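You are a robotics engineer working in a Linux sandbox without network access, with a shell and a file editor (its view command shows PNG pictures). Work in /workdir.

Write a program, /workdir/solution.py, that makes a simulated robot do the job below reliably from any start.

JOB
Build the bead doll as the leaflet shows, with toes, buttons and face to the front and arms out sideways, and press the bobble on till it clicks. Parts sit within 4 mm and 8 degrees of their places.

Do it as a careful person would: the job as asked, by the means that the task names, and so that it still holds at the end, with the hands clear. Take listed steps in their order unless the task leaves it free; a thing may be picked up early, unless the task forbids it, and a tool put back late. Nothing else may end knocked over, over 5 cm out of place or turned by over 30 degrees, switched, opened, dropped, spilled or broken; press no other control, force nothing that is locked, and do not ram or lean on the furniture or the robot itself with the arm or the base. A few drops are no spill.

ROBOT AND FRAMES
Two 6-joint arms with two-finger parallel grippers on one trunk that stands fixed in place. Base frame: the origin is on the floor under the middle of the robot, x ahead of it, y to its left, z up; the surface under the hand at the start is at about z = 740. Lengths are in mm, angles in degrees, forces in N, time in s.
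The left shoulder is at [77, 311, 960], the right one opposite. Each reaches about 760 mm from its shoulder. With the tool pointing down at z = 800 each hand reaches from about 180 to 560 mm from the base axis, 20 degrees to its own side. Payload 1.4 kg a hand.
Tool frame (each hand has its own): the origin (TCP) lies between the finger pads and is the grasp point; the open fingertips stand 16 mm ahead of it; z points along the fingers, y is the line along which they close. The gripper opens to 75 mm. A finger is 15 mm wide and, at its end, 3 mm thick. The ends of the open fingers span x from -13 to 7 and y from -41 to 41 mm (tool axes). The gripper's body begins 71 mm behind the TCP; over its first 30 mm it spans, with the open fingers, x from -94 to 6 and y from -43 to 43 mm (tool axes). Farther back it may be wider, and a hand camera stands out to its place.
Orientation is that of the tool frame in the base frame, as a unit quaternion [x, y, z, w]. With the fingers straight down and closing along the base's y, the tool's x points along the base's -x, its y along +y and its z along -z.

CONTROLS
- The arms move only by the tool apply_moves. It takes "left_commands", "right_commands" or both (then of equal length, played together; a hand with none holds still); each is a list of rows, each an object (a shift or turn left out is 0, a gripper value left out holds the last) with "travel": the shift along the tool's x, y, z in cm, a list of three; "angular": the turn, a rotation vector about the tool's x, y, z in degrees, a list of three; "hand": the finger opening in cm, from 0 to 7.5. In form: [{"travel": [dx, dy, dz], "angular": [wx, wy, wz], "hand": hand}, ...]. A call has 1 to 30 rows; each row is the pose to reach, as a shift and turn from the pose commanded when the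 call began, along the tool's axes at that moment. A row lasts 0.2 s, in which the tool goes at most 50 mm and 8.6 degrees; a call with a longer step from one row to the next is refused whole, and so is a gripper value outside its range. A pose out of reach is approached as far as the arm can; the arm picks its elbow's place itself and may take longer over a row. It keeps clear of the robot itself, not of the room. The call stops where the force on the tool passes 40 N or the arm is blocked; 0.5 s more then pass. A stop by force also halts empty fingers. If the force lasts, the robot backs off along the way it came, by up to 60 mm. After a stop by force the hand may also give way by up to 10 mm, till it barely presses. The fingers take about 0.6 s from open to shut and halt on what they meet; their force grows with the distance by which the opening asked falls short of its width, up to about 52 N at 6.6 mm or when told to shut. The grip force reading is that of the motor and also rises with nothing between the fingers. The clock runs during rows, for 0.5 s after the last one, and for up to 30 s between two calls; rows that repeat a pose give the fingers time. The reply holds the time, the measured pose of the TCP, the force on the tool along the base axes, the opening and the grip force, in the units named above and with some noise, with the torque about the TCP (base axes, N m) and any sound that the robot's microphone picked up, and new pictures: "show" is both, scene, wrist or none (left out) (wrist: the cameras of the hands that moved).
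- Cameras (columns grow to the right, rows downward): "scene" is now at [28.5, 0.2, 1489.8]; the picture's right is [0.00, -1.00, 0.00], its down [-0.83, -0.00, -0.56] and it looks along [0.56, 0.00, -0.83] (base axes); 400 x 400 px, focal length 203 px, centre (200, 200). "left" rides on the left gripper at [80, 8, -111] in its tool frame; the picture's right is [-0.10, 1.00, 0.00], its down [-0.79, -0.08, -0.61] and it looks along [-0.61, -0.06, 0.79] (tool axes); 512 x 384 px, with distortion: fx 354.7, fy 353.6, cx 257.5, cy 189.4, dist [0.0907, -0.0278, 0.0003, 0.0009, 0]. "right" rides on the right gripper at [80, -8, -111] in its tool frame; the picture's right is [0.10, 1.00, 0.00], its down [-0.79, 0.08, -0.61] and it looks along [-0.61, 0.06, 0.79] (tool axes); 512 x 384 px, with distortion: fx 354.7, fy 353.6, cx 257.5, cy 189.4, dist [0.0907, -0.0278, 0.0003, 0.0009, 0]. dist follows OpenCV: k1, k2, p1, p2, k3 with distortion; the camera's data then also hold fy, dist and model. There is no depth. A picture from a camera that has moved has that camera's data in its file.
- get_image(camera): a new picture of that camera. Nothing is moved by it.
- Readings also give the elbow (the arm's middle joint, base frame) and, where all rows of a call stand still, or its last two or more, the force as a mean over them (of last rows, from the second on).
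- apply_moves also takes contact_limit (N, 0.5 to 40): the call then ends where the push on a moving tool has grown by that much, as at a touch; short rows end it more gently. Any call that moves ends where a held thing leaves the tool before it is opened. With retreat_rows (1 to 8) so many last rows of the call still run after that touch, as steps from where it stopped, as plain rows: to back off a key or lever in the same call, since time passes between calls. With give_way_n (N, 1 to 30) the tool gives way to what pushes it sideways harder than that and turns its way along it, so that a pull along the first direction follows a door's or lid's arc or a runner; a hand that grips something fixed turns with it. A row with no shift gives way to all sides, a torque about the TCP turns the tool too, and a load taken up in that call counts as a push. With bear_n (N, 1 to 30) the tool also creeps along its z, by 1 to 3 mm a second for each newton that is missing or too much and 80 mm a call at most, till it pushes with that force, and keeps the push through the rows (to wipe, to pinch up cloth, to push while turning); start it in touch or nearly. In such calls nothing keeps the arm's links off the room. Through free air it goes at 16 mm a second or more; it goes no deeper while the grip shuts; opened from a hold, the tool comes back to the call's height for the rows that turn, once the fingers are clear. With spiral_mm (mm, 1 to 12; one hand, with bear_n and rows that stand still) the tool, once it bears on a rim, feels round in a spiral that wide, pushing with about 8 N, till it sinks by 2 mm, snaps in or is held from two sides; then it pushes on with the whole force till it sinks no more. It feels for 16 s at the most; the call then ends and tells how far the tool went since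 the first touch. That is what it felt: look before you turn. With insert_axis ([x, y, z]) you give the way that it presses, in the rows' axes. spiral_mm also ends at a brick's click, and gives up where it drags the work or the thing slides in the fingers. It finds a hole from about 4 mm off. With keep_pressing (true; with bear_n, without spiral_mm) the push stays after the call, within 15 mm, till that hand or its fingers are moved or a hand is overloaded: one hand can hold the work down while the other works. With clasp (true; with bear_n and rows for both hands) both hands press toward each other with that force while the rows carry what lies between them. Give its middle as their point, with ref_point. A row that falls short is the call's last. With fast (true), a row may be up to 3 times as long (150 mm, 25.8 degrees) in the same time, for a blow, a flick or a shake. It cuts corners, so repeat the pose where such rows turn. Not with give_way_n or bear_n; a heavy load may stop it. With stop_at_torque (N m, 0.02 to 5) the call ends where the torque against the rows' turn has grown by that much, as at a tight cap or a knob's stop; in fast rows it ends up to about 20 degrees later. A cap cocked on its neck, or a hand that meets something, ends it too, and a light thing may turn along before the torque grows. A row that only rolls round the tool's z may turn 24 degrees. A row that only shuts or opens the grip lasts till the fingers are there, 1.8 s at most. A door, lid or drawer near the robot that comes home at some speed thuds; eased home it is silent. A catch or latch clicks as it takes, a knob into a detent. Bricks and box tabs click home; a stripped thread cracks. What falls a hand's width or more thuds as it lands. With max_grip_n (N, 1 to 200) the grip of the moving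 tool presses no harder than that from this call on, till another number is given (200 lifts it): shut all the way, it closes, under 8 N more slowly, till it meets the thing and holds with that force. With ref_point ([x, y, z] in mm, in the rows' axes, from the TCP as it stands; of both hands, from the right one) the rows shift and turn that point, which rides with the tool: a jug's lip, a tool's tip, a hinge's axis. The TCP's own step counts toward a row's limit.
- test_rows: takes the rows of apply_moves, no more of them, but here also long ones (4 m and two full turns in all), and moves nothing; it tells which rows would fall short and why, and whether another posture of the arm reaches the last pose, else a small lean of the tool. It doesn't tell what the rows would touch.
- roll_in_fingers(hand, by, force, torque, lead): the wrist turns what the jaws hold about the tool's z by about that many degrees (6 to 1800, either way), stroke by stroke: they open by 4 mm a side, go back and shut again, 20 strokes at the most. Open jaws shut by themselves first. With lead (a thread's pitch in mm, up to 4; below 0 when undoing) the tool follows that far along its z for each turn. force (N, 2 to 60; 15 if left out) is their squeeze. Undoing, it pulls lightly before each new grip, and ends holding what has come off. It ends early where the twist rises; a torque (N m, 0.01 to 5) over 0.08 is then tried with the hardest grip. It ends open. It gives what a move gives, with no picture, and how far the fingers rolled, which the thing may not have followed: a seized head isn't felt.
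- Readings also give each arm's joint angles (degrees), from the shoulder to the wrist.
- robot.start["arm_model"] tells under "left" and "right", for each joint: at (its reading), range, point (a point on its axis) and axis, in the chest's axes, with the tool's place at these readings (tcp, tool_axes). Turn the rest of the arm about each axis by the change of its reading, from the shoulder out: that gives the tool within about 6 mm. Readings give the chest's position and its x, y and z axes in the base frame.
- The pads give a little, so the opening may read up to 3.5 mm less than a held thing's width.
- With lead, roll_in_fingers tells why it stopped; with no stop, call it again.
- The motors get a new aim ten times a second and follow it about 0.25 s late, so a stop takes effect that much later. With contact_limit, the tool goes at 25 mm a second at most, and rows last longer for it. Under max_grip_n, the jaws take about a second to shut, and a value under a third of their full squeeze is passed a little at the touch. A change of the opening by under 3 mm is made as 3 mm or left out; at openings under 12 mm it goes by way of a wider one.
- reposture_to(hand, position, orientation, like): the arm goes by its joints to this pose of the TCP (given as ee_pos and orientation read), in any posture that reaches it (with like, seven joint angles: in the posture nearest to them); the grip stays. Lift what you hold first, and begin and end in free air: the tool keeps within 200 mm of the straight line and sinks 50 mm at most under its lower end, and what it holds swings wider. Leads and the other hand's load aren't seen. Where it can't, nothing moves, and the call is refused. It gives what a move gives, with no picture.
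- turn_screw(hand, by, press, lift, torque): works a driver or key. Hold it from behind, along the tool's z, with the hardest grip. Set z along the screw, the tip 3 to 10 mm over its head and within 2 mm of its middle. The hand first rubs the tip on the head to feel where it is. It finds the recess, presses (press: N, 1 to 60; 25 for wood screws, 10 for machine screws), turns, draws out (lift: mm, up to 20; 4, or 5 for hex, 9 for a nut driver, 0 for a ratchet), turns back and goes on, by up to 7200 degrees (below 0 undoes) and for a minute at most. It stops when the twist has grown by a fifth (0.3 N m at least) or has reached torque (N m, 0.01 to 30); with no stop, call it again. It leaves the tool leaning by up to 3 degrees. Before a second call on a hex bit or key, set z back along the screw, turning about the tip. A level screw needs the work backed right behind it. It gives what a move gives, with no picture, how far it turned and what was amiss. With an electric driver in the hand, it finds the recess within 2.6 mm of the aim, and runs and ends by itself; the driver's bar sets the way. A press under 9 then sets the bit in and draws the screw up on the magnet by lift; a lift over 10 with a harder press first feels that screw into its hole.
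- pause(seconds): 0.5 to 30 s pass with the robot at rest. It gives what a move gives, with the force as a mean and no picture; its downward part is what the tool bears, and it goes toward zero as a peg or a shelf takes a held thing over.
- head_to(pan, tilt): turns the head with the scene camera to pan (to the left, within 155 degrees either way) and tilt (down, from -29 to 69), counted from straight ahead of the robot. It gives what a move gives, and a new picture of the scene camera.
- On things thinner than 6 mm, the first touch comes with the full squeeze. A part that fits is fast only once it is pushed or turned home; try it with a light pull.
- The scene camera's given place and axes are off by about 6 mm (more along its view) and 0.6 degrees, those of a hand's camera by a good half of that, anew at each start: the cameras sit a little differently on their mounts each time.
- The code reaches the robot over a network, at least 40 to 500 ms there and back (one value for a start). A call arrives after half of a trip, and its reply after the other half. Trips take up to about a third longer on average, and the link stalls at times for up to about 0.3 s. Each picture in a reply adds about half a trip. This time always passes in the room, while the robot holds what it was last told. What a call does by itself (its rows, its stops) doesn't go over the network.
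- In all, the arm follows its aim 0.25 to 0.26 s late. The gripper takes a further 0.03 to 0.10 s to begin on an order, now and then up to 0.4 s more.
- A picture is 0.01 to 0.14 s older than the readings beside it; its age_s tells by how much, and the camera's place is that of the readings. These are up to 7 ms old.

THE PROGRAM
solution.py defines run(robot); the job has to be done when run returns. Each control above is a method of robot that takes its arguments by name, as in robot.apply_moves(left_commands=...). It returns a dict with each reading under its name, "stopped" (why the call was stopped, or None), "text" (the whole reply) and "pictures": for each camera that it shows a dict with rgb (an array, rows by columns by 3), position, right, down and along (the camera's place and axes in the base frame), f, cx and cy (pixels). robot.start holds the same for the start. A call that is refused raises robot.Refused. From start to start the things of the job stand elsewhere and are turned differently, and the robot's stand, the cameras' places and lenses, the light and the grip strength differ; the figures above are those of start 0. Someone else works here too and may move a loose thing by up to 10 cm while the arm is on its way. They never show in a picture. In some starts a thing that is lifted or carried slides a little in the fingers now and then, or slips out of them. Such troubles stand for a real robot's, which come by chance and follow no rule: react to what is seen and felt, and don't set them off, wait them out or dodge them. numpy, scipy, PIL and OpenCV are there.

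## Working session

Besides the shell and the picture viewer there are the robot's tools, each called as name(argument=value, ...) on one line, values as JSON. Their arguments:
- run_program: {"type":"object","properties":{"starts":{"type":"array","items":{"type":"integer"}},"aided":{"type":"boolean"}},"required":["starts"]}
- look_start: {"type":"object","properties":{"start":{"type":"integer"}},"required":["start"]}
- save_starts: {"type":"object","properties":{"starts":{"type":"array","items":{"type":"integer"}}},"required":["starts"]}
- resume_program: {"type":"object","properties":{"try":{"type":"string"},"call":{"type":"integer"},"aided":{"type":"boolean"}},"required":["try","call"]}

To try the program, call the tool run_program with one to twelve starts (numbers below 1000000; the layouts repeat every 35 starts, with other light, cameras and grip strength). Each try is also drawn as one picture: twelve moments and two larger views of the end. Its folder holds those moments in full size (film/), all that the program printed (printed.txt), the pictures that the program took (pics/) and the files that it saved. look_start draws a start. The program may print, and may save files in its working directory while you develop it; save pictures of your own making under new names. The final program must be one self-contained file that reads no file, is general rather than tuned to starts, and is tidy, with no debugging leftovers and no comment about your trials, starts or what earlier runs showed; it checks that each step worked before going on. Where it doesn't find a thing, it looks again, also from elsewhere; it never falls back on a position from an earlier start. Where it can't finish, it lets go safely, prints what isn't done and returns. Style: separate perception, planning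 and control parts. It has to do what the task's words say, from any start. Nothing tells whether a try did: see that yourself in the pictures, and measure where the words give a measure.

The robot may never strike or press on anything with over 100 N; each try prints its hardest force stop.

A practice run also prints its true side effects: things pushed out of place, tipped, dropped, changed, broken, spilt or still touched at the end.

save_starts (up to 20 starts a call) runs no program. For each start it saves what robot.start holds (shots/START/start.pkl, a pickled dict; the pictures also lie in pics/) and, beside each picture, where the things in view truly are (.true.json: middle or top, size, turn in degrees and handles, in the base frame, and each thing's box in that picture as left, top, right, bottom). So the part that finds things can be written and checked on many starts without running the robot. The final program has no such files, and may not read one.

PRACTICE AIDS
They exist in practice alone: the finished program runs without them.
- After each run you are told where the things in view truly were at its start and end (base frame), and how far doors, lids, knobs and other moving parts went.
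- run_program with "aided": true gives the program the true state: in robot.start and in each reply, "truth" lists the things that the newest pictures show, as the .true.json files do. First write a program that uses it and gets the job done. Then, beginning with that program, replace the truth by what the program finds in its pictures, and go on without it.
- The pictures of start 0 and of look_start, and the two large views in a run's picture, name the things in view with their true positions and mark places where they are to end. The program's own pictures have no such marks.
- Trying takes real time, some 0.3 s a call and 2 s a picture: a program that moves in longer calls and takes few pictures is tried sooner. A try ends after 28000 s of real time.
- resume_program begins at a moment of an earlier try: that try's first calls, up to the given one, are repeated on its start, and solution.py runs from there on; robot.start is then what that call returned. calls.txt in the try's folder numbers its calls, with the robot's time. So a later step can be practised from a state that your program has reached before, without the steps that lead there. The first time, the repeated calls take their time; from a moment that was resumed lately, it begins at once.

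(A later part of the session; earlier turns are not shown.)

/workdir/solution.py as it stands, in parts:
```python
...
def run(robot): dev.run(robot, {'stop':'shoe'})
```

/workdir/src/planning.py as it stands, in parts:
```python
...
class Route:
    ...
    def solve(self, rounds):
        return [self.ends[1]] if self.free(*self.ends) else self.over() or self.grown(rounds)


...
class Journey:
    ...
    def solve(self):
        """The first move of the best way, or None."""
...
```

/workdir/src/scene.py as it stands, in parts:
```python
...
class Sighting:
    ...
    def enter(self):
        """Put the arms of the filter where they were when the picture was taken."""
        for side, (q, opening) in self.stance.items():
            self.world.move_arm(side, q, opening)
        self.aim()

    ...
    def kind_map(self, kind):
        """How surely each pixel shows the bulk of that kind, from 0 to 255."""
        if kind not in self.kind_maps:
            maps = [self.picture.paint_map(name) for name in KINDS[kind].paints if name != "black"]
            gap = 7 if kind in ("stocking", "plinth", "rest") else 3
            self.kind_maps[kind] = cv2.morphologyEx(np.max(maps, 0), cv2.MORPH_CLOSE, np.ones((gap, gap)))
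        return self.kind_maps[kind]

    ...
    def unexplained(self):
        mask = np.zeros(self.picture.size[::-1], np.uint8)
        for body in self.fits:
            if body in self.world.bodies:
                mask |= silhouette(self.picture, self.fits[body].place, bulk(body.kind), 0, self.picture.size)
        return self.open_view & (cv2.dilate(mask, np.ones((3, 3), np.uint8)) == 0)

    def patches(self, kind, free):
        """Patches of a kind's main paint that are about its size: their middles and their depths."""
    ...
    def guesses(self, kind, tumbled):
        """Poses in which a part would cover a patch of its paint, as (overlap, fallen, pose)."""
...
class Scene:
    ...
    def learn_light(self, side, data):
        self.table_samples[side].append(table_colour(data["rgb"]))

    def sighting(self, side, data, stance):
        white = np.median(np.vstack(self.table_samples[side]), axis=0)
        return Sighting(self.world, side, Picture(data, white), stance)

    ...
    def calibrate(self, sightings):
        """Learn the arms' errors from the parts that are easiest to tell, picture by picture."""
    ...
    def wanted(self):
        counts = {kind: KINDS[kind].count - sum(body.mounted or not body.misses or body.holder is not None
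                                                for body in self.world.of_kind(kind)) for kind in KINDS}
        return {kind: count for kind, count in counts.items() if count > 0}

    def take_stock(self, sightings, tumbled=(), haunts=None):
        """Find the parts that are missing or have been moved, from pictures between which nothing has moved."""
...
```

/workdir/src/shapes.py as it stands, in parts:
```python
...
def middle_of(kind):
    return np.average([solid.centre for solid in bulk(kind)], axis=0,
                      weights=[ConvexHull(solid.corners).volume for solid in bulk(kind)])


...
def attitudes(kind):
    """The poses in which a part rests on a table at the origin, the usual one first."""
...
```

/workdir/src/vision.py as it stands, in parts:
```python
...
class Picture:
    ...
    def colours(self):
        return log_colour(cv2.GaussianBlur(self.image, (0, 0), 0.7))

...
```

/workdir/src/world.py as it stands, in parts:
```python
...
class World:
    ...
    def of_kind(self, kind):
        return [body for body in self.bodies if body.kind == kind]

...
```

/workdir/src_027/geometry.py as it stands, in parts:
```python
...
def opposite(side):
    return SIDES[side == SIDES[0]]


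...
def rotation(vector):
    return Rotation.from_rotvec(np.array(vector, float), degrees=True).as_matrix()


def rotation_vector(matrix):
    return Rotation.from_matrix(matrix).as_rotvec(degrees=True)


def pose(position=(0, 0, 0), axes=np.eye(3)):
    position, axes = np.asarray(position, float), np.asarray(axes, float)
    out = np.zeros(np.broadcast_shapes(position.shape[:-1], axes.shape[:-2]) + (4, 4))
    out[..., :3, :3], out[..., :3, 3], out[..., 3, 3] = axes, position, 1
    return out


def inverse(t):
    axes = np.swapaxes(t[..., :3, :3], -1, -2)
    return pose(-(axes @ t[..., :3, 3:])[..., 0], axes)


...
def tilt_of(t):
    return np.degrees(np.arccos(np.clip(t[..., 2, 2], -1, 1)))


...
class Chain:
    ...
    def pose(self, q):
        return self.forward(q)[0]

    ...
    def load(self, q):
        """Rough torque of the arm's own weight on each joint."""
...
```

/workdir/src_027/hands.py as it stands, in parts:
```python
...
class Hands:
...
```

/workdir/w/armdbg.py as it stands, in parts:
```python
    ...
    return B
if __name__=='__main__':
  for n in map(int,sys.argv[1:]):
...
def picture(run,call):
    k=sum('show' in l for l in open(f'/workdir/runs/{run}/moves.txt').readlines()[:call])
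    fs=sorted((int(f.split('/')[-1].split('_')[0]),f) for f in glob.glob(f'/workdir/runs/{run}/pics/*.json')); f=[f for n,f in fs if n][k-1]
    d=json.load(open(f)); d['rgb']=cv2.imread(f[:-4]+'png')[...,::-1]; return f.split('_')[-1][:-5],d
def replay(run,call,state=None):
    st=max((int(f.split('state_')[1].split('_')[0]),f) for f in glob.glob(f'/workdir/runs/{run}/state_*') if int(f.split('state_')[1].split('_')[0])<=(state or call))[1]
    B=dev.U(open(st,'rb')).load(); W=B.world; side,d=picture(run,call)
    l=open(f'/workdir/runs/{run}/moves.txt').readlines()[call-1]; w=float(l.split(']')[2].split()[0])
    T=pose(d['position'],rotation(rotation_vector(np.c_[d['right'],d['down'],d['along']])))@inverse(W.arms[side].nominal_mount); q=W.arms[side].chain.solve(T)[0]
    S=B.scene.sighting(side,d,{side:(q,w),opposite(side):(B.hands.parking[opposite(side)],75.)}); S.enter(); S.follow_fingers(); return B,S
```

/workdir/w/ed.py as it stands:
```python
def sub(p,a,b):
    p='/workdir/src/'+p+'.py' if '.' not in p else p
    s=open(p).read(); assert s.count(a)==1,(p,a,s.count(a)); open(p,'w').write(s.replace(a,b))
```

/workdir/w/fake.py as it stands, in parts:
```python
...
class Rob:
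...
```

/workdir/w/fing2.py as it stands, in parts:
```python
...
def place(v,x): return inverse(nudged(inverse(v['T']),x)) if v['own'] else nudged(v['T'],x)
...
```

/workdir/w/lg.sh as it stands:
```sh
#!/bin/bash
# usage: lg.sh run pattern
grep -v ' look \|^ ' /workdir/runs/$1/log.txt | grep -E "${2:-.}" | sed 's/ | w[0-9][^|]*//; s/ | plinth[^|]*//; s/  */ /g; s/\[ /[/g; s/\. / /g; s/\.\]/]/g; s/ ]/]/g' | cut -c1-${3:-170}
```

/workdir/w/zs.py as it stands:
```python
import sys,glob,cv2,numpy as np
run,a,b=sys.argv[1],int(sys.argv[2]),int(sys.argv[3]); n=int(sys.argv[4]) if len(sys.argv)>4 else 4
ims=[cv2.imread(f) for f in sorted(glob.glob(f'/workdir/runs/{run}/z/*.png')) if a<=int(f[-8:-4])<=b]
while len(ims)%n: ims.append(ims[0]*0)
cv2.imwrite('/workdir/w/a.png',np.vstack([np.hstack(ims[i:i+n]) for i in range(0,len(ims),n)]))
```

```bash
cd /workdir/w; export OMP_NUM_THREADS=1 OPENBLAS_NUM_THREADS=1; cat > resurvey.py <<'E'
"""replay the survey pictures of a run"""
from armdbg import *
import scene as SC
def shots(run,count=14):
    fs=sorted((int(f.split('/')[-1].split('_')[0]),f) for f in glob.glob(f'/workdir/runs/{run}/pics/*.json') if 'true' not in f); fs=[f for n,f in fs if n][:count]
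    n=int(run.split('start')[1])
    start=pickle.load(open(f'/workdir/shots/{n%35}/start.pkl','rb')); R=Rob(); R.start=start; Hd=Hands(R); out=[]
    for f in fs:
        d=json.load(open(f)); d['rgb']=cv2.imread(f[:-4]+'png')[...,::-1]; side=f.split('_')[-1][:-5]
        T=pose(d['position'],rotation(rotation_vector(np.c_[d['right'],d['down'],d['along']])))@inverse(Hd.world.arms[side].nominal_mount); q=Hd.world.arms[side].chain.solve(T)[0]
        out.append((side,d,{side:(q,75.),opposite(side):(Hd.parking[opposite(side)],75.)})); Hd.scene.learn_light(side,d)
    return Hd,[Hd.scene.sighting(*s) for s in out]
if __name__=='__main__':
    Hd,S=shots(sys.argv[1]); sc=Hd.scene; sc.calibrate(S); sc.take_stock(S); print(sc.wanted())
    for k in sc.wanted():
        for i,s in enumerate(S):
            s.enter()
            print(i,[c.round() for c,d in s.patches(k,s.unexplained())],[(round(float(o),2),f,p[:3,3].round()) for o,f,p in s.guesses(k,True)])
    pickle.dump((sc,S),open('/tmp/sv.pkl','wb'))
E
python resurvey.py 028_start19
```

```text
{'stocking': 1}
0 [array([187.,  42.]), array([504., 183.]), array([178., 213.]), array([240., 287.]), array([296., 310.])] [(0.66, False, array([529., 334., 740.])), (0.8, True, array([524., 343., 749.])), (0.66, True, array([529., 335., 775.])), (0.38, False, array([182., 268., 740.])), (0.39, True, array([184., 246., 749.])), (0.38, True, array([182., 268., 775.]))]
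1 [array([ 7., 66.]), array([177., 132.]), array([243., 213.]), array([ 25., 230.]), array([203., 217.]), array([ 14., 257.]), array([228., 286.])] [(0.38, False, array([141., 167., 740.])), (0.41, True, array([156., 150., 749.])), (0.38, True, array([142., 167., 775.])), (0.43, True, array([113., 120., 749.]))]
2 [] []
3 [array([471.,   7.])] [(0.65, True, array([552.,  88., 749.]))]
4 [] []
5 [] []
6 [array([488.,   8.]), array([325., 309.])] [(0.69, False, array([183., -63., 740.])), (0.7, True, array([199., -79., 749.])), (0.7, True, array([184., -63., 775.]))]
7 [array([372.,  67.]), array([503., 214.]), array([482., 219.]), array([177., 270.]), array([277., 313.])] [(0.47, False, array([164., 232., 740.])), (0.56, True, array([153., 246., 749.])), (0.47, True, array([165., 232., 775.])), (0.47, False, array([165., 232., 740.])), (0.46, True, array([175., 237., 749.])), (0.47, True, array([165., 233., 775.]))]
8 [array([441.,   2.]), array([357., 101.]), array([  7., 281.]), array([351., 300.])] [(0.89, True, array([563., 586., 749.])), (0.48, False, array([152., 369., 740.])), (0.49, True, array([167., 392., 749.])), (0.48, True, array([153., 367., 775.]))]
9 [array([262.,   4.])] []
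10 [array([340., 213.])] []
11 [array([274., 149.])] []
12 [array([57.,  8.]), array([478., 142.]), array([454., 163.])] [(0.63, False, array([ 350., -306.,  740.])), (0.73, True, array([ 364., -322.,  749.])), (0.63, True, array([ 350., -305.,  775.]))]
13 [array([252., 102.])] []
```

```bash
cd /workdir/w; export OMP_NUM_THREADS=1 OPENBLAS_NUM_THREADS=1; cat > t5.py <<'E'
from armdbg import *
sc,S=pickle.load(open('/tmp/sv.pkl','rb'))
rows=[]
for i in (12,13,7):
    s=S[i]; b=s.picture.colours[...,2]
    bh=cv2.morphologyEx(b,cv2.MORPH_BLACKHAT,np.ones((9,9)))
    st=cv2.morphologyEx(np.uint8(bh>0.35),cv2.MORPH_CLOSE,np.ones((11,11)))
    st=cv2.dilate(st,np.ones((5,5)))
    km=s.kind_map('stocking')
    rows.append(np.hstack([s.picture.rgb[...,::-1],np.dstack([km,km,km]),np.dstack([km*st,km*st,st*120])]))
cv2.imwrite('a.png',cv2.resize(np.vstack(rows),None,fx=.8,fy=.8))
E
python t5.py
```

```text
(no output)
```

View /workdir/w/a.png

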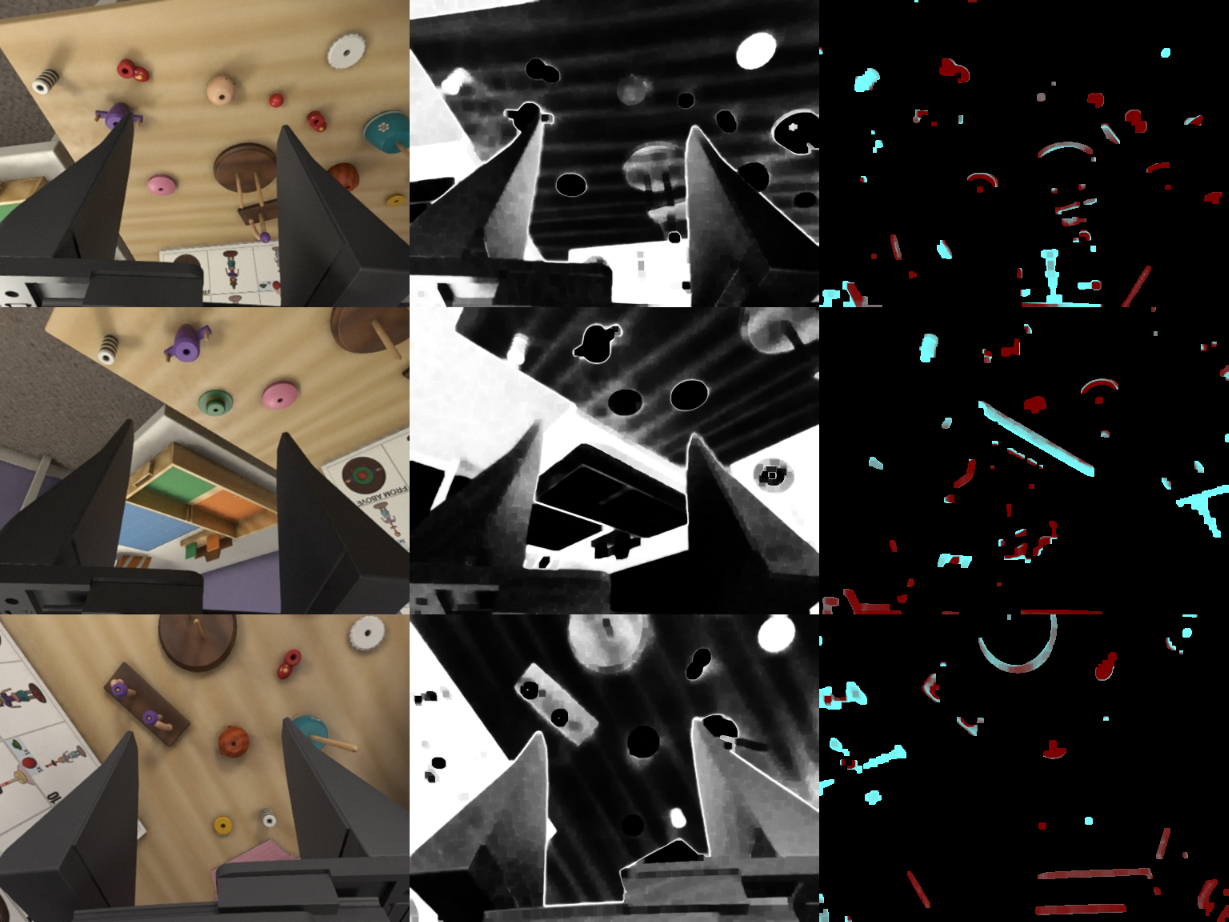

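```bash
cd /workdir/w; export OMP_NUM_THREADS=1 OPENBLAS_NUM_THREADS=1; python - <<'E'
from ed import sub
sub('scene','''            self.kind_maps[kind] = cv2.morphologyEx(np.max(maps, 0), cv2.MORPH_CLOSE, np.ones((gap, gap)))
        return self.kind_maps[kind]
''','''            found = cv2.morphologyEx(np.max(maps, 0), cv2.MORPH_CLOSE, np.ones((gap, gap)))
            self.kind_maps[kind] = found * ~self.blank(found > 127) if kind == "stocking" else found
        return self.kind_maps[kind]

    def blank(self, mask):
        """The wide areas of a mask that have no stripes, such as floor or paper."""
        stripes = cv2.morphologyEx(self.picture.colours[..., 2], cv2.MORPH_BLACKHAT, np.ones((9, 9))) > 0.35
        return cv2.dilate(cv2.erode(np.uint8(mask & ~stripes), np.ones((37, 37))), np.ones((39, 39))) > 0
''')
sub('shapes','''            found.append(pose(-plane[3] * Z - axes @ middle_of(kind) * [1, 1, 0], axes))
    return found''','''            found.append(pose(-plane[3] * Z - axes @ middle_of(kind) * [1, 1, 0], axes))
    return found[:2] if kind == "stocking" else found''')
E
python -c "
from armdbg import *
print([round(tilt_of(a)) for a in attitudes('stocking')])"
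cat >> resurvey.py <<'E'
    print([(b.place[:3,3],b.fallen,b.confirmed) for b in sc.world.of_kind('stocking')])
E
(python resurvey.py 028_start19 > f1.txt; python resurvey.py 028_start4 >> f1.txt;python resurvey.py 028_start13 >> f1.txt) & (python resurvey.py 027_start14; python resurvey.py 028_start15; python resurvey.py 028_start17); wait; cat f1.txt
```

```text
[0, 90]
{}
[(array([ 441.5, -113. ,  740. ]), False, np.True_), (array([756.4, 209.6, 739.9]), False, np.True_)]
{}
[(array([402.7, 243. , 739.9]), False, np.True_), (array([352.8, 246.7, 739.8]), False, np.True_)]
{}
[(array([336.7,  99.4, 740. ]), False, np.True_), (array([655.4, 200.6, 739.9]), False, np.True_)]
{}
[(array([ 434.3, -282.1,  740. ]), False, np.True_), (array([331.3, 289.7, 739.8]), False, np.True_)]
{}
[(array([362.7, -73.8, 739.9]), False, np.True_), (array([319.2,  58.1, 739.9]), False, np.True_)]
{}
[(array([319.2, 141.6, 739.9]), False, np.True_), (array([ 565.7, -125.3,  740. ]), False, np.True_)]
```

```bash
cd /workdir; for r in runs/027_*; do echo $r $(tail -1 $r/log.txt); done; cat > solution.py <<'E'
import sys; sys.path.insert(0,'/workdir/w')
import dev
def run(robot): dev.run(robot, {})
E
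```

```text
runs/027_start14 [226] END cpu 93 wall 591 pics 52
runs/027_start16 [1099] END cpu 255 wall 2908 pics 252
runs/027_start23 [664] END cpu 218 wall 1601 pics 154
runs/027_start25 [1202] END cpu 210 wall 2637 pics 273
runs/027_start28 [1187] END cpu 184 wall 2593 pics 250
runs/027_start3 [1369] END cpu 248 wall 3108 pics 318
runs/027_start31 [2577] END cpu 630 wall 6407 pics 598
runs/027_start33 [443] END cpu 133 wall 1090 pics 118
runs/027_start7 [1109] END cpu 199 wall 2438 pics 248
runs/027_start9 [1044] END cpu 183 wall 2297 pics 238
```

run_program(starts=[28,33,16,24], aided=true)

```text
start 28: the program ran to its end; ended at 2180 s after 1128 calls; force stops 0; side effects: none; picture: runs/029_start28/film.png
truly, at the start (base frame, mm): doll plinth middle [484.0, 85.0, 783.0], turned -39.0 degrees; striped doll stocking middle [535.0, -9.0, 758.0], turned -65.0 degrees; doll shoe middle [417.0, -39.0, 747.0], turned 91.0 degrees; striped doll stocking middle [274.0, -166.0, 758.0], turned -17.0 degrees; doll skirt middle [370.0, 160.0, 827.0], turned 129.0 degrees; doll flounce middle [378.0, -217.0, 747.0], turned -116.0 degrees; doll sash middle [444.0, 204.0, 744.0], turned -149.0 degrees; doll bodice middle [374.0, -107.0, 758.0], turned -107.0 degrees; doll arm middle [596.0, -88.0, 780.0], turned -135.0 degrees; doll arm middle [643.0, -41.0, 780.0], turned 45.0 degrees; doll ruff middle [310.0, -49.0, 744.0], turned 78.0 degrees; doll head middle [635.0, 84.0, 756.0], turned -142.0 degrees; doll wig middle [609.0, 171.0, 757.0], turned 80.0 degrees; doll hat middle [558.0, -193.0, 748.0], turned -114.0 degrees; hat bobble middle [483.0, -59.0, 749.0], turned 146.0 degrees; arm rest middle [620.0, -64.0, 773.0], turned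 -135.0 degrees
truly, at the end (base frame, mm): doll plinth middle [484.0, 85.0, 783.0], turned -39.0 degrees; doll skirt middle [485.0, 85.0, 894.0], turned 140.0 degrees; doll flounce middle [484.0, 85.0, 854.0], turned -99.0 degrees; doll sash middle [484.0, 85.0, 866.0], turned 140.0 degrees; doll bodice middle [485.0, 85.0, 888.0], turned -41.0 degrees; doll arm middle [459.0, 107.0, 879.0], turned 142.0 degrees; doll ruff middle [485.0, 85.0, 910.0], turned 126.0 degrees; doll head middle [484.0, 85.0, 931.0], turned -39.0 degrees; doll wig middle [485.0, 85.0, 937.0], turned -40.0 degrees; doll hat middle [484.0, 85.0, 962.0], turned -62.0 degrees; hat bobble middle [485.0, 85.0, 981.0], turned 158.0 degrees
truly, parts that move: pink kit box right lid wing turns from 90 (shut) to 0 (open) degrees: 0 at the start, 0 to 0 on the way, 0 at the end; pink kit box lid flap turns from 90 (shut) to 0 (open) degrees: 0 at the start, 0 to 0 on the way, 0 at the end; pink kit box lid turns from 90 (shut) to 0 (open) degrees: 0 at the start, 0 to 0 on the way, 0 at the end; pink kit box right back ear turns from 90 (shut) to 0 (open) degrees: 0 at the start, 0 to 0 on the way, 0 at the end; pink kit box left lid wing turns from 90 (shut) to 0 (open) degrees: 0 at the start, 0 to 0 on the way, 0 at the end
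undone []

start 33: the program ran to its end; ended at 1185 s after 599 calls; force stops 0; side effects: bd arm0 is still touched; picture: runs/029_start33/film.png
truly, at the start (base frame, mm): doll plinth middle [363.0, 176.0, 783.0], turned -54.0 degrees; doll shoe middle [294.0, -82.0, 747.0], turned 9.0 degrees; doll shoe middle [205.0, 66.0, 747.0], turned 43.0 degrees; doll skirt middle [176.0, 360.0, 827.0], turned 2.0 degrees; doll flounce middle [467.0, 109.0, 747.0], turned -54.0 degrees; doll bodice middle [419.0, 21.0, 758.0], turned -141.0 degrees; doll arm middle [470.0, 118.0, 762.0], turned -6.0 degrees; doll arm middle [451.0, 292.0, 780.0], turned 111.0 degrees; doll ruff middle [198.0, 190.0, 744.0], turned -99.0 degrees; doll head middle [338.0, 28.0, 756.0], turned 56.0 degrees; doll wig middle [314.0, 336.0, 757.0], turned -92.0 degrees; doll hat middle [552.0, 83.0, 748.0], turned -55.0 degrees; hat bobble middle [278.0, 3.0, 749.0], turned 136.0 degrees; arm rest middle [463.0, 260.0, 773.0], turned -69.0 degrees; bead doll leaflet middle [629.0, 369.0, 873.0], turned -54.0 degrees; pink kit box lid flap middle [264.0, 525.0, 741.0], turned to 0.0 degrees (shut 90.0, open 0.0)
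truly, at the end (base frame, mm): doll plinth middle [363.0, 176.0, 783.0], turned -54.0 degrees; doll skirt middle [364.0, 176.0, 894.0], turned -54.0 degrees; doll flounce middle [363.0, 175.0, 854.0], turned -56.0 degrees; doll bodice middle [364.0, 176.0, 889.0], turned -54.0 degrees; doll arm middle [247.0, -457.0, 1010.0], turned 180.0 degrees; doll ruff middle [198.0, 190.0, 744.0], turned -99.0 degrees; doll head middle [338.0, 28.0, 756.0], turned 56.0 degrees; doll wig middle [314.0, 336.0, 757.0], turned -92.0 degrees; doll hat middle [552.0, 83.0, 748.0], turned -55.0 degrees; pink kit box lid flap middle [264.0, 525.0, 741.0], turned to 0.0 degrees (shut 90.0, open 0.0); pink kit box lid middle [211.0, 598.0, 741.0], turned to 0.0 degrees (shut 90.0, open 0.0); pink kit box left lid wing middle [285.0, 649.0, 741.0], turned to 0.0 degrees (shut 90.0, open 0.0); arm rest middle [463.0, 260.0, 773.0], turned -69.0 degrees; pink kit box right side middle [15.0, 697.0, 741.0], turned to -0.0 degrees (shut 90.0, open 0.0); pink kit box middle [96.0, 756.0, 741.0], turned -144.0 degrees
truly, parts that move: pink kit box lid flap turns from 90 (shut) to 0 (open) degrees: 0 at the start, 0 to 0 on the way, 0 at the end; pink kit box right lid wing turns from 90 (shut) to 0 (open) degrees: 0 at the start, 0 to 0 on the way, 0 at the end; pink kit box lid turns from 90 (shut) to 0 (open) degrees: 0 at the start, 0 to 0 on the way, 0 at the end; pink kit box left lid wing turns from 90 (shut) to 0 (open) degrees: 0 at the start, 0 to 0 on the way, 0 at the end; pink kit box right side turns from 90 (shut) to 0 (open) degrees: -0 at the start, -0 to -0 on the way, -0 at the end
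Giving up: there is no way to put the arm aside.
While tidying up: there is no way to put the arm aside.
undone ['bodice', 'arm', 'ruff', 'head', 'wig', 'hat', 'bobble']

start 16: the program ran to its end; ended at 184 s after 52 calls; force stops 0; side effects: bd shoe0 is still touched; picture: runs/029_start16/film.png
truly, at the start (base frame, mm): doll plinth middle [413.0, 126.0, 783.0], turned -54.0 degrees; doll shoe middle [431.0, 17.0, 747.0], turned -99.0 degrees; striped doll stocking middle [305.0, 195.0, 758.0], turned 84.0 degrees; doll shoe middle [428.0, -147.0, 747.0], turned -145.0 degrees; doll skirt middle [412.0, 297.0, 827.0], turned 62.0 degrees; doll flounce middle [356.0, -98.0, 747.0], turned 0.0 degrees; doll bodice middle [487.0, -94.0, 758.0], turned 81.0 degrees; doll arm middle [566.0, 119.0, 780.0], turned -52.0 degrees; doll arm middle [525.0, 172.0, 780.0], turned 127.0 degrees; doll head middle [301.0, 119.0, 756.0], turned -54.0 degrees; doll wig middle [384.0, 421.0, 757.0], turned 162.0 degrees; doll hat middle [565.0, -3.0, 748.0], turned -45.0 degrees; hat bobble middle [297.0, -52.0, 749.0], turned 83.0 degrees; arm rest middle [546.0, 146.0, 773.0], turned -53.0 degrees; pink kit box lid flap middle [313.0, 475.0, 741.0], turned to 0.0 degrees (shut 90.0, open 0.0); bead doll leaflet middle [679.0, 319.0, 873.0], turned -54.0 degrees
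truly, at the end (base frame, mm): doll plinth middle [413.0, 126.0, 783.0], turned -54.0 degrees; doll shoe middle [220.0, -467.0, 1021.0], turned -131.0 degrees; striped doll stocking middle [305.0, 195.0, 758.0], turned 84.0 degrees; striped doll stocking middle [297.0, 275.0, 758.0], turned -148.0 degrees; doll skirt middle [412.0, 297.0, 827.0], turned 62.0 degrees; doll flounce middle [356.0, -98.0, 747.0], turned 0.0 degrees; doll sash middle [237.0, 121.0, 744.0], turned 107.0 degrees; doll bodice middle [487.0, -94.0, 758.0], turned 81.0 degrees; doll arm middle [525.0, 172.0, 780.0], turned 127.0 degrees; doll ruff middle [178.0, 216.0, 744.0], turned 39.0 degrees; doll head middle [301.0, 119.0, 756.0], turned -54.0 degrees; doll wig middle [384.0, 421.0, 757.0], turned 162.0 degrees; doll hat middle [565.0, -3.0, 748.0], turned -45.0 degrees; pink kit box right lid wing middle [189.0, 493.0, 741.0], turned to 0.0 degrees (shut 90.0, open 0.0); pink kit box lid flap middle [313.0, 475.0, 741.0], turned to 0.0 degrees (shut 90.0, open 0.0); pink kit box lid middle [260.0, 548.0, 741.0], turned to 0.0 degrees (shut 90.0, open 0.0)
truly, parts that move: pink kit box lid flap turns from 90 (shut) to 0 (open) degrees: 0 at the start, 0 to 0 on the way, 0 at the end; pink kit box lid turns from 90 (shut) to 0 (open) degrees: 0 at the start, 0 to 0 on the way, 0 at the end; pink kit box right back ear turns from 90 (shut) to 0 (open) degrees: 0 at the start, 0 to 0 on the way, 0 at the end; pink kit box right lid wing turns from 90 (shut) to 0 (open) degrees: 0 at the start, 0 to 0 on the way, 0 at the end
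Giving up: there is no way to put the shoe aside.
While tidying up: there is no way to put the shoe aside.
undone ['shoe', 'stocking', 'skirt', 'flounce', 'sash', 'bodice', 'arm', 'ruff', 'head', 'wig', 'hat', 'bobble']

start 24: the program ran to its end; ended at 1036 s after 553 calls; force stops 0; side effects: bd arm0 is still touched; picture: runs/029_start24/film.png
truly, at the start (base frame, mm): doll plinth middle [462.0, 74.0, 783.0], turned -49.0 degrees; doll shoe middle [251.0, 243.0, 747.0], turned 159.0 degrees; striped doll stocking middle [313.0, 37.0, 758.0], turned 0.0 degrees; doll shoe middle [334.0, -16.0, 747.0], turned -102.0 degrees; striped doll stocking middle [388.0, -120.0, 758.0], turned -176.0 degrees; doll skirt middle [416.0, 236.0, 827.0], turned -2.0 degrees; doll flounce middle [329.0, 124.0, 747.0], turned 6.0 degrees; doll sash middle [221.0, 48.0, 744.0], turned -153.0 degrees; doll bodice middle [403.0, -181.0, 758.0], turned -61.0 degrees; doll arm middle [593.0, 91.0, 780.0], turned -72.0 degrees; doll arm middle [572.0, 155.0, 780.0], turned 108.0 degrees; doll ruff middle [320.0, 303.0, 744.0], turned 58.0 degrees; doll head middle [194.0, 130.0, 756.0], turned -90.0 degrees; doll wig middle [428.0, 347.0, 757.0], turned 37.0 degrees; doll hat middle [572.0, -127.0, 748.0], turned 110.0 degrees; hat bobble middle [498.0, -194.0, 749.0], turned 48.0 degrees
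truly, at the end (base frame, mm): doll plinth middle [462.0, 74.0, 783.0], turned -49.0 degrees; doll skirt middle [462.0, 74.0, 894.0], turned -50.0 degrees; doll flounce middle [462.0, 74.0, 854.0], turned -36.0 degrees; doll bodice middle [462.0, 74.0, 889.0], turned 16.0 degrees; doll arm middle [252.0, -462.0, 1014.0], turned -163.0 degrees; doll ruff middle [320.0, 303.0, 744.0], turned 58.0 degrees; doll head middle [194.0, 130.0, 756.0], turned -90.0 degrees; doll wig middle [428.0, 347.0, 757.0], turned 37.0 degrees; doll hat middle [572.0, -127.0, 748.0], turned 110.0 degrees; hat bobble middle [498.0, -194.0, 749.0], turned 48.0 degrees; pink kit box right lid wing middle [239.0, 443.0, 741.0], turned to 0.0 degrees (shut 90.0, open 0.0); pink kit box right back ear middle [173.0, 517.0, 741.0], turned to 0.0 degrees (shut 90.0, open 0.0); pink kit box lid middle [310.0, 498.0, 741.0], turned to 0.0 degrees (shut 90.0, open 0.0); pink kit box back wall middle [254.0, 575.0, 741.0], turned to -0.0 degrees (shut 90.0, open 0.0); pink kit box lid flap middle [363.0, 425.0, 741.0], turned to 0.0 degrees (shut 90.0, open 0.0); pink kit box left lid wing middle [385.0, 549.0, 741.0], turned to 0.0 degrees (shut 90.0, open 0.0)
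truly, parts that move: pink kit box right lid wing turns from 90 (shut) to 0 (open) degrees: 0 at the start, 0 to 0 on the way, 0 at the end; pink kit box lid flap turns from 90 (shut) to 0 (open) degrees: 0 at the start, 0 to 0 on the way, 0 at the end; pink kit box lid turns from 90 (shut) to 0 (open) degrees: 0 at the start, 0 to 0 on the way, 0 at the end; pink kit box right back ear turns from 90 (shut) to 0 (open) degrees: 0 at the start, 0 to 0 on the way, 0 at the end; pink kit box back wall turns from 90 (shut) to 0 (open) degrees: -0 at the start, -0 to -0 on the way, -0 at the end; pink kit box left lid wing turns from 90 (shut) to 0 (open) degrees: 0 at the start, 0 to 0 on the way, 0 at the end
Giving up: there is no way to put the arm aside.
While tidying up: there is no way to put the arm aside.
undone ['bodice', 'arm', 'ruff', 'head', 'wig', 'hat', 'bobble']
```

```bash
cd /workdir; w/lg.sh 029_start16 | head -24; echo; w/lg.sh 029_start24 | awk '/===== bodice/{f=1} f' | head -40; echo;  w/lg.sh 029_start33 | awk '/===== bodice/{f=1} f' | head -40
```

```text
[0] cpus 2 2
[34] ===== shoe cpu 26 wall 95 pics 14 mem 263
[34] plan shoe est [439.5 12.3 740] y-98.7 t0.0 | true [433.4 -154.8 740] y-145 t0 | right w20.4 h11p45>h58p45 cost 2.8 drop 0.0 to [421.3 111.5 756.1]
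[44] before closing shoe est [439.4 12.5 740.2] y-98.5 t0.1 | true [440.4 15.5 740] y-99 t0
[46] closed shoe est [439.4 13.1 740.7] y-98.5 t0.6 | true [440.4 15.5 740] y-99 t0
[46] plan shoe est [439.4 13.1 740.7] y-98.5 t0.6 | true [440.4 15.5 740] y-99 t0| right w20.4 h11p45>h58p44 cost 5.1 drop 0.0 to [421.3 111.3 756.1]
[50] lifted shoe est [439.9 11.9 776.3] y-98.9 t2.6 | true [441.4 14.4 775] y-100 t1
[50] plan shoe est [439.9 11.9 776.3] y-98.9 t2.6 | true [441.4 14.4 775] y-100 t1
[50] plan shoe est [439.9 11.9 776.3] y-98.9 t2.6 | true [441.4 14.4 775] y-100 t1
[50] trouble there is no way to put the shoe aside
[50] plan shoe est [439.9 11.9 776.3] y-98.9 t2.6 | true [441.4 14.4 775] y-100 t1
[50] plan shoe est [439.9 11.9 776.3] y-98.9 t2.6 | true [441.4 14.4 775] y-100 t1
[50] trouble there is no way to put the shoe aside
[50] plan shoe est [439.9 11.9 776.3] y-98.9 t2.6 | true [441.4 14.4 775] y-100 t1
[50] plan shoe est [439.9 11.9 776.3] y-98.9 t2.6 | true [441.4 14.4 775] y-100 t1
[50] trouble there is no way to put the shoe aside
[50] plan shoe est [439.9 11.9 776.3] y-98.9 t2.6 | true [441.4 14.4 775] y-100 t1
[50] plan shoe est [439.9 11.9 776.3] y-98.9 t2.6 | true [441.4 14.4 775] y-100 t1
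[50] trouble there is no way to put the shoe aside
[50] plan shoe est [439.9 11.9 776.3] y-98.9 t2.6 | true [441.4 14.4 775] y-100 t1
[50] plan shoe est [439.9 11.9 776.3] y-98.9 t2.6 | true [441.4 14.4 775] y-100 t1
[50] trouble there is no way to put the shoe aside
[50] plan shoe est [439.9 11.9 776.3] y-98.9 t2.6 | true [441.4 14.4 775] y-100 t1
[50] plan shoe est [439.9 11.9 776.3] y-98.9 t2.6 | true [441.4 14.4 775] y-100 t1

[442] ===== bodice cpu 73 wall 835 pics 105 mem 264
[442] plan bodice est [401.5 -178.5 739.9] y-137.3 t0.1 | true [403 -181 740] y-61 t0 | left w30.8 h-107p50>h-19p50 cost 1.4 drop 0.0 to [460.5 75.9 871.2]
[458] before closing bodice est [401.5 -178.4 739.9] y-137.3 t0.1 | true [403 -181 740] y-61 t0
[460] closed bodice est [401.8 -178.5 739.9] y-137.3 t0.1 | true [403 -182 740] y-71 t0
[460] plan bodice est [401.8 -178.5 739.9] y-137.3 t0.1 | true [403 -182 740] y-71 t0| left w30.8 h-107p49>h-19p49 cost 0.6 drop 0.0 to [460.5 75.9 871.2]
[464] lifted bodice est [401.9 -178.6 774.3] y-137.1 t0.5 | true [403 -182 774] y-71 t1
[464] plan bodice est [401.9 -178.6 774.3] y-137.1 t0.5 | true [403 -182 774] y-71 t1| left w30.8 h-107p50>h-19p49 cost 0.6 drop 0.0 to [460.5 75.9 871.2]
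[466] hover bodice est [461.2 75.5 1005.4] y-48.6 t2.5 | true [461 74 1006] y17 t0
[476] aligned bodice est [460.7 76.3 984.5] y-49.2 t0.4 | true [461 74 983] y16 t2
[482] entered bodice est [461 76.1 973.6] y-49.1 t0.7 | true [461 74 972] y16 t3
[498] lowered bodice est [461.2 75.8 874.1] y-48.9 t1.2 | true [461 74 875] y16 t0
[505] released bodice est [460.7 76 871.2] y-48.9 t0.3 | true [462 74 871] y16 t0
[510] checked bodice est [461 75.7 871.1] y-48.9 t0.6 | true [462 74 871] y16 t0
[510] ===== arm cpu 85 wall 983 pics 120 mem 264
[510] ===== arm cpu 85 wall 983 pics 120 mem 264
[510] ===== arm cpu 98 wall 996 pics 120 mem 266
[510] ===== arm cpu 98 wall 996 pics 120 mem 266
[510] plan arm est [589.4 100.2 791.6] y-71.8 t0.9 | true [590.4 99.1 791.4] y-72 t2 | right w8.4 h78p53>h101p53 cost 8.2 drop 0.0 to [478.8 55.2 890.6]
[529] before closing arm est [589.4 100.1 791.6] y-71.7 t0.9 | true [590.4 99.1 791.4] y-72 t2
[531] closed arm est [590 100.4 791.8] y-73.8 t1.3 | true [590.5 99.1 792.4] y-73 t2
[543] eased rest est [578.5 123.2 740.6] y110.2 t0.7 | true [580 120 740] y-70 t1 0.7595227142951444
[551] lifted arm est [591.4 100.1 827.8] y-74.0 t2.4 | true [592.7 100.2 827.4] y-74 t2
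[551] plan arm est [591.4 100.1 827.8] y-74.0 t2.4 | true [592.7 100.2 827.4] y-74 t2
[551] trouble there is no way to put the arm aside
[551] plan arm est [591.4 100.1 827.8] y-74.0 t2.4 | true [592.7 100.2 827.4] y-74 t2
[551] trouble there is no way to put the arm aside
[551] plan arm est [591.4 100.1 827.8] y-74.0 t2.4 | true [592.7 100.2 827.4] y-74 t2
[551] trouble there is no way to put the arm aside
[551] plan arm est [591.4 100.1 827.8] y-74.0 t2.4 | true [592.7 100.2 827.4] y-74 t2
[551] trouble there is no way to put the arm aside
[551] plan arm est [591.4 100.1 827.8] y-74.0 t2.4 | true [592.7 100.2 827.4] y-74 t2
[551] trouble there is no way to put the arm aside
[551] plan arm est [591.4 100.1 827.8] y-74.0 t2.4 | true [592.7 100.2 827.4] y-74 t2
[551] trouble there is no way to put the arm aside
[551] plan arm est [591.4 100.1 827.8] y-74.0 t2.4 | true [592.7 100.2 827.4] y-74 t2
[551] trouble there is no way to put the arm aside
[551] plan arm est [591.4 100.1 827.8] y-74.0 t2.4 | true [592.7 100.2 827.4] y-74 t2
[551] trouble there is no way to put the arm aside
[551] plan arm est [591.4 100.1 827.8] y-74.0 t2.4 | true [592.7 100.2 827.4] y-74 t2
[551] trouble there is no way to put the arm aside

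[477] ===== bodice cpu 97 wall 905 pics 111 mem 414
[477] plan bodice est [418.7 19.2 740] y-140.8 t0.1 | true [419 21 740] y-141 t0 | left w30.8 h-111p45>h-24p45 cost 1.4 drop 0.0 to [363.7 173.9 871.2]
[482] trouble the bodice is not as it was
[483] search {'bodice': 1} [array([418.7, 19.2, 757.5])]
[488] found bodice est [378.8 -40.5 739.9] y-142.0 t0.0 | true [379 -39 740] y-142 t0
[488] plan bodice est [378.8 -40.5 739.9] y-142.0 t0.0 | true [379 -39 740] y-142 t0 | left w30.8 h-112p45>h-24p45 cost 1.4 drop 0.0 to [363.6 173.9 871.2]
[505] before closing bodice est [378.7 -40.5 739.9] y-141.8 t0.1 | true [379 -39 740] y-142 t0
[507] closed bodice est [378.7 -40.5 740] y-137.4 t0.5 | true [379 -40 740] y-137 t1
[507] plan bodice est [378.7 -40.5 740] y-137.4 t0.5 | true [379 -40 740] y-137 t1| left w30.8 h-113p45>h-30p45 cost 0.7 drop 0.0 to [363.6 173.9 871.2]
[511] lifted bodice est [378.2 -40.1 773.9] y-136.8 t0.4 | true [379 -39 774] y-137 t1
[511] plan bodice est [378.2 -40.1 773.9] y-136.8 t0.4 | true [379 -39 774] y-137 t1| left w30.8 h-112p45>h-30p45 cost 0.7 drop 0.0 to [363.6 173.9 871.2]
[513] hover bodice est [361.2 173.2 1004.8] y-54.5 t0.9 | true [363 174 1004] y-55 t1
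[523] aligned bodice est [362.9 174.2 985.4] y-54.2 t0.9 | true [364 176 984] y-54 t1
[529] entered bodice est [362.4 173.6 973.2] y-54.2 t0.5 | true [363 176 972] y-54 t1
[540] lowered bodice est [362.9 174.5 873.2] y-53.7 t0.3 | true [364 176 872] y-54 t0
[547] released bodice est [363.3 173.9 871.2] y-53.7 t0.4 | true [364 176 871] y-54 t0
[547] ===== arm cpu 107 wall 1032 pics 128 mem 414
[547] ===== arm cpu 107 wall 1032 pics 128 mem 414
[547] ===== arm cpu 114 wall 1039 pics 128 mem 414
[549] ===== arm cpu 115 wall 1045 pics 129 mem 414
[549] plan arm est [373.9 345.3 749.5] y-89.4 t95.5 | true [388.0, 346.0, 748.0] y-63 t95 | left w14.8 h-66p17>h-84p60 cost 9.7 drop 0.0 to [293.8 -17.1 956.1] taker w8.4
[562] before closing arm est [373.8 345.2 749.5] y-88.8 t95.5 | true [388.0, 346.0, 748.0] y-63 t95
[564] closed arm est [374.4 345.1 749.7] y-87.7 t95.9 | true [388.0, 346.0, 748.0] y-63 t96
[564] plan arm est [374.4 345.1 749.7] y-87.7 t95.9 | true [388.0, 346.0, 748.0] y-63 t96| left w14.8 h-66p17>h-59p49 cost 8.4 drop 0.0 to [418.3 60.8 939.7] taker w8.4 h
[568] lifted arm est [376.4 346.1 785.7] y-86.3 t96.2 | true [391.0, 346.0, 784.0] y-63 t96
[568] plan arm est [376.4 346.1 785.7] y-86.3 t96.2 | true [391.0, 346.0, 784.0] y-63 t96| left w14.8 h-66p17>h-59p48 cost 8.4 drop 0.0 to [418.3 60.8 939.7] taker w8.4 h
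[584] before closing arm est [416 58.9 940] y-49.8 t68.2 | true [432.0, 61.0, 938.0] y-56 t68
[586] closed arm est [416.3 58.6 940.1] y-49.0 t68.7 | true [432.0, 61.0, 938.0] y-56 t68
[597] handed over arm est [416.6 58.8 940.9] y-48.7 t68.9 | true [432.0, 61.0, 939.0] y-56 t68
[597] plan arm est [416.6 58.8 940.9] y-48.7 t68.9 | true [432.0, 61.0, 939.0] y-56 t68
[597] trouble there is no way to put the arm aside
[597] plan arm est [416.6 58.8 940.9] y-48.7 t68.9 | true [432.0, 61.0, 939.0] y-56 t68
[597] trouble there is no way to put the arm aside
[597] plan arm est [416.6 58.8 940.9] y-48.7 t68.9 | true [432.0, 61.0, 939.0] y-56 t68
[597] trouble there is no way to put the arm aside
[597] plan arm est [416.6 58.8 940.9] y-48.7 t68.9 | true [432.0, 61.0, 939.0] y-56 t68
[597] trouble there is no way to put the arm aside
[597] plan arm est [416.6 58.8 940.9] y-48.7 t68.9 | true [432.0, 61.0, 939.0] y-56 t68
[597] trouble there is no way to put the arm aside
[597] plan arm est [416.6 58.8 940.9] y-48.7 t68.9 | true [432.0, 61.0, 939.0] y-56 t68
```

```bash
cd /workdir/w; export OMP_NUM_THREADS=1 OPENBLAS_NUM_THREADS=1; python zs.py 029_start24 443 512 5; grep -A1 -E "^\[(44[3-9]|45|46)" ../runs/029_start24/log.txt | grep look | cut -c1-150 | head; cat ../src/world.py
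```

```text
[46]    look left shoe.52 stoc.76 
[446]    look left  
[449]    look left bodi.37 
[452]    look left bodi.37 bobb.73 
[457]    look left bodi.37 
[460]    look left  MISS bodice
[464]    look left  MISS bodice
[466]    look left skir.58 bodi.38 
[472]    look right skir.78 wig.88 bodi.39 
from vision import *
# ---- begin
# ======================================================================================
# Perception, part 2: one Kalman filter for the errors of both arms and the poses of all parts
# ======================================================================================
def spread_of(across, upward, tilt, yaw):
    return np.diag([across, across, upward, tilt, tilt, yaw]) ** 2.0


def own_step(place):
    """The step of a pose along its own axes, for a shift of the room and a turn of it about the origin."""
    back = place[:3, :3].T
    return np.block([[back, -np.radians(back @ skew(place[:3, 3]))], [np.zeros((3, 3)), back]])


class Body:
    """A part. Its pose is in the room's frame, or in the tool's frame while a hand holds it."""

    seat, urgency = None, 0.0  # DEV

    def __init__(self, kind, slot):
        self.kind, self.slot = kind, slot
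        self.place = self.holder = None
        self.mounted = self.fallen = self.aloft = False
        self.width, self.lay, self.troubles, self.corrections = 0.0, np.eye(3), [], 0
        self.forget()

    def forget(self):
        self.faced, self.examined, self.sought = self.kind not in MARKED, False, False
        self.votes = np.zeros(len(YAWS))
        self.seen_from, self.misses, self.seat, self.urgency = [], 0, None, 0.0

    @property
    def solids(self):
        return SHAPES[self.kind] if self.faced else plain(self.kind)

    @property
    def front(self):
        """The likeliest turn from the part's frame to its front."""
        if self.faced:
            return 0.0
        return YAWS[np.where((YAWS % 180 == 0) | (self.kind != "bodice"), self.votes, -np.inf).argmax()]

    @property
    def confirmed(self):
        """Seen from places far enough apart to rule out a look-alike at another height."""
        return not self.misses and len(self.seen_from) > 1 and np.ptp(self.seen_from, axis=0).max() > 40


class Calibration:
    """Where the tool and the camera of one arm truly are, given its joint readings."""

    BASE, OFFSET, SCALE, SAG, MOUNT, LOCAL = (slice(6 * k, 6 * k + 6) for k in range(6))
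    SPREAD = np.array([6, 6, 6, 0.5, 0.8, 0.5, 0.6, 0.8, 0.8, 3.2, 2.4, 2.6, *[0.007] * 6,
                       0, 0.06, 0.1, 0.3, 0.5, 0.5, 2, 2, 4.5, 0.3, 0.3, 0.3, 0.07, 0.07, 0.1, 0.15, 0.15, 0.15])
    USUAL = np.array([20.0, 40.0, 70.0, 50.0, 90.0, 0.0])

    def __init__(self, start, side, first):
        self.chain = Chain(start, side)
        data = start["pictures"][side]
        axes = rotation(rotation_vector(np.c_[data["right"], data["down"], data["along"]]))
        self.nominal_mount = inverse(self.chain.tool) @ pose(data["position"], axes)
        self.values = np.zeros(len(self.SPREAD))
        self.values[4] = -1.0
        self.slot = slice(first, first + len(self.SPREAD))
        self.q, self.opening = self.chain.home, start[side + "_width"]

    @classmethod
    def covariance(cls):
        """An offset of the wrist's pitch turns the hand about the fingertips more than it shifts them."""
        factor = np.diag(cls.SPREAD)
        factor[0, 9] = 4.0 * cls.SPREAD[9]
        return factor @ factor.T

    def bend(self, q):
        v = self.values
        return v[self.OFFSET] + v[self.SCALE] * (q - self.USUAL) + v[self.SAG] * self.chain.load(q) + v[self.LOCAL]

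    def base(self):
        pivot = pose(self.chain.base)
        return nudged(pivot, self.values[self.BASE]) @ inverse(pivot)

    def mount(self):
        return nudged(self.nominal_mount, self.values[self.MOUNT])

    def tool(self, q=None):
        q = self.q if q is None else q
        return self.base() @ self.chain.pose(q + self.bend(q))

    def camera(self):
        return self.tool() @ self.mount()

    def posture(self, tools):
        """The joint readings at which the tool truly has these poses, and their room to the joints' limits."""
        q, room = self.chain.solve(inverse(self.base()) @ tools)
        near = np.minimum(room, self.chain.room(q) + 10) > 0
        q[near] -= self.bend(q[near] - self.bend(q[near]))
        return q, np.minimum(room, self.chain.room(q))

    def twists(self, camera):
        """How the tool, or the camera, moves in the room with each value: shift at the origin, and turn."""
        def about(points, axes):
            return np.hstack([np.radians(np.cross(points, axes)), axes]).T

        def free(frame):
            axes = frame[:3, :3].T
            return np.hstack([np.hstack([axes, np.zeros((3, 3))]).T, about(frame[:3, 3], axes)])

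        base = self.base()
        _, points, axes = self.chain.forward(self.q + self.bend(self.q))
        joints = about(apply(base, points), axes @ base[:3, :3].T)
        return np.hstack([free(base @ pose(self.chain.base)), joints, joints * (self.q - self.USUAL),
                          joints * self.chain.load(self.q), free(self.camera()) * camera, joints])


class World:
    FLOOR = np.diag([0.1, 0.1, 0.1, 0.4, 0.4, 0.4]) ** 2

    def __init__(self, start):
        size = len(Calibration.SPREAD)
        self.arms = {side: Calibration(start, side, k * size) for k, side in enumerate(SIDES)}
        self.covariance = np.kron(np.eye(2), Calibration.covariance())
        self.bodies = []

    def of_kind(self, kind):
        return [body for body in self.bodies if body.kind == kind]

    def held_by(self, side):
        return next((body for body in self.bodies if body.holder == side), None)

    def pose_of(self, body):
        return body.place if body.holder is None else self.arms[body.holder].tool() @ body.place

    def add(self, kind, place, spread):
        size = len(self.covariance)
        self.covariance = np.pad(self.covariance, (0, 6))
        self.bodies.append(Body(kind, slice(size, size + 6)))
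        self.put(self.bodies[-1], place, spread)
        return self.bodies[-1]

    def put(self, body, place, spread, holder=None):
        """Forget what was known of a part's pose. The spread is along the room's axes."""
        body.place, body.holder = place, holder
        self.covariance[body.slot] = self.covariance[:, body.slot] = 0
        self.loosen([body], spread)

    def remove(self, body):
        self.bodies.remove(body)
        keep = np.delete(np.arange(len(self.covariance)), body.slot)
        self.covariance = self.covariance[np.ix_(keep, keep)]
        for number, other in enumerate(self.bodies[::-1]):
            other.slot = slice(len(keep) - 6 * number - 6, len(keep) - 6 * number)

    def loosen(self, bodies, spread, frame=None):
        """Some parts may have moved as one, about the first one's origin or along the axes of a frame."""
        frame = pose(self.pose_of(bodies[0])[:3, 3]) if frame is None else frame
        slope = np.zeros((len(self.covariance), 6))
        for body in bodies:
            slope[body.slot] = own_step(inverse(frame) @ self.pose_of(body))
        self.covariance += slope @ spread @ slope.T

    def transfer(self, body, holder):
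        """A hand takes a part, or lets it go, without moving it."""
        side, place = holder or body.holder, self.pose_of(body)
        change = np.eye(len(self.covariance))
        change[body.slot, self.arms[side].slot] = (-1 if holder else 1) * own_step(place) @ self.arms[side].twists(False)
        self.covariance = change @ self.covariance @ change.T
        body.place, body.holder = inverse(self.arms[side].tool()) @ place if holder else place, holder

    def constrain(self, misfit, bodies, tolerances):
        """Take in that a function of these parts' poses is zero, within the tolerances."""
        now, slope = misfit(*[body.place for body in bodies]), np.zeros((len(tolerances), len(self.covariance)))
        for body in bodies:
            for column, step in enumerate(np.eye(6) * 0.01, body.slot.start):
                places = [nudged(other.place, step) if other is body else other.place for other in bodies]
                slope[:, column] = (misfit(*places) - now) / 0.01
        gain = np.linalg.solve(slope @ self.covariance @ slope.T + np.diag(tolerances) ** 2, slope @ self.covariance).T
        self.correct(-gain @ now)
        self.covariance -= gain @ (slope @ self.covariance)

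    def correct(self, change):
        for arm in self.arms.values():
            arm.values += change[arm.slot]
        for body in self.bodies:
            body.place = nudged(body.place, change[body.slot])

    def reframe(self, body, relative):
        """Move a part by a pose in its own frame, and keep what is known of its errors."""
        change = np.eye(len(self.covariance))
        change[body.slot, body.slot] = own_step(relative)
        body.place, self.covariance = body.place @ relative, change @ self.covariance @ change.T

    def spin(self, body, angle, doubt):
        """Turn a part's frame about its axis, to where its front has been found."""
        self.reframe(body, upright((0, 0, 0), angle))
        last = body.slot.stop - 1
        self.covariance[last] = self.covariance[:, last] = 0
        self.covariance[last, last] = doubt ** 2

    def move_arm(self, side, q, opening):
        """The arm is at a new posture: the part of its error that no model explains has changed a little."""
        arm = self.arms[side]
        kept = np.exp(-(np.linalg.norm(q - arm.q) / 35) ** 1.3)
        local = np.arange(len(self.covariance))[arm.slot][arm.LOCAL]
        arm.values[arm.LOCAL] *= kept
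        self.covariance[local] *= kept
        self.covariance[:, local] *= kept
        self.covariance[local, local] += (1 - kept ** 2) * arm.SPREAD[arm.LOCAL] ** 2
        arm.q, arm.opening = q, opening

    def slope(self, side, place, holder=None, slot=None):
        """How a pose seen by a camera changes with the state, as a step along its own axes."""
        to_own = own_step(place)
        slope = np.zeros((6, len(self.covariance)))
        slope[:, self.arms[side].slot] -= to_own @ self.arms[side].twists(True)
        if holder is not None:
            slope[:, self.arms[holder].slot] += to_own @ self.arms[holder].twists(False)
        if slot is not None:
            slope[:, slot] += np.eye(6)
        return slope

    def expect(self, side, body):
        """A part's pose in a camera's frame, and its slope. A body of None stands for that hand's fingers."""
        if body is None:
            place, slope = self.arms[side].tool(), self.slope(side, self.arms[side].tool(), side)
        else:
            place, slope = self.pose_of(body), self.slope(side, self.pose_of(body), body.holder, body.slot)
        return inverse(self.arms[side].camera()) @ place, slope

    def spread_seen(self, side, body):
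        place, slope = self.expect(side, body)
        return place, slope @ self.covariance @ slope.T + self.FLOOR

    def surprise(self, side, body, fit):
        """Squared Mahalanobis distance between a fit and what was expected."""
        place, spread = self.spread_seen(side, body)
        step = step_between(place, fit.place)
        return step @ np.linalg.solve(np.eye(6) + fit.information @ spread, fit.information @ step)

    def absorb(self, side, body, fit):
        """Update the state with a fit, relinearising once."""
        soften = np.linalg.inv(np.eye(6) + fit.information @ self.FLOOR)
        information, pull = soften @ fit.information, soften @ fit.pull
        done = np.zeros(len(self.covariance))
        for _ in range(2):
            place, slope = self.expect(side, body)
            gain = self.covariance @ slope.T @ np.linalg.inv(information @ slope @ self.covariance @ slope.T + np.eye(6))
            change = gain @ (pull + information @ (step_between(place, fit.linearised) + slope @ done)) - done
            done += change
            self.correct(change)
        self.covariance -= gain @ (information @ slope @ self.covariance)
        self.covariance = (self.covariance + self.covariance.T) / 2
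```

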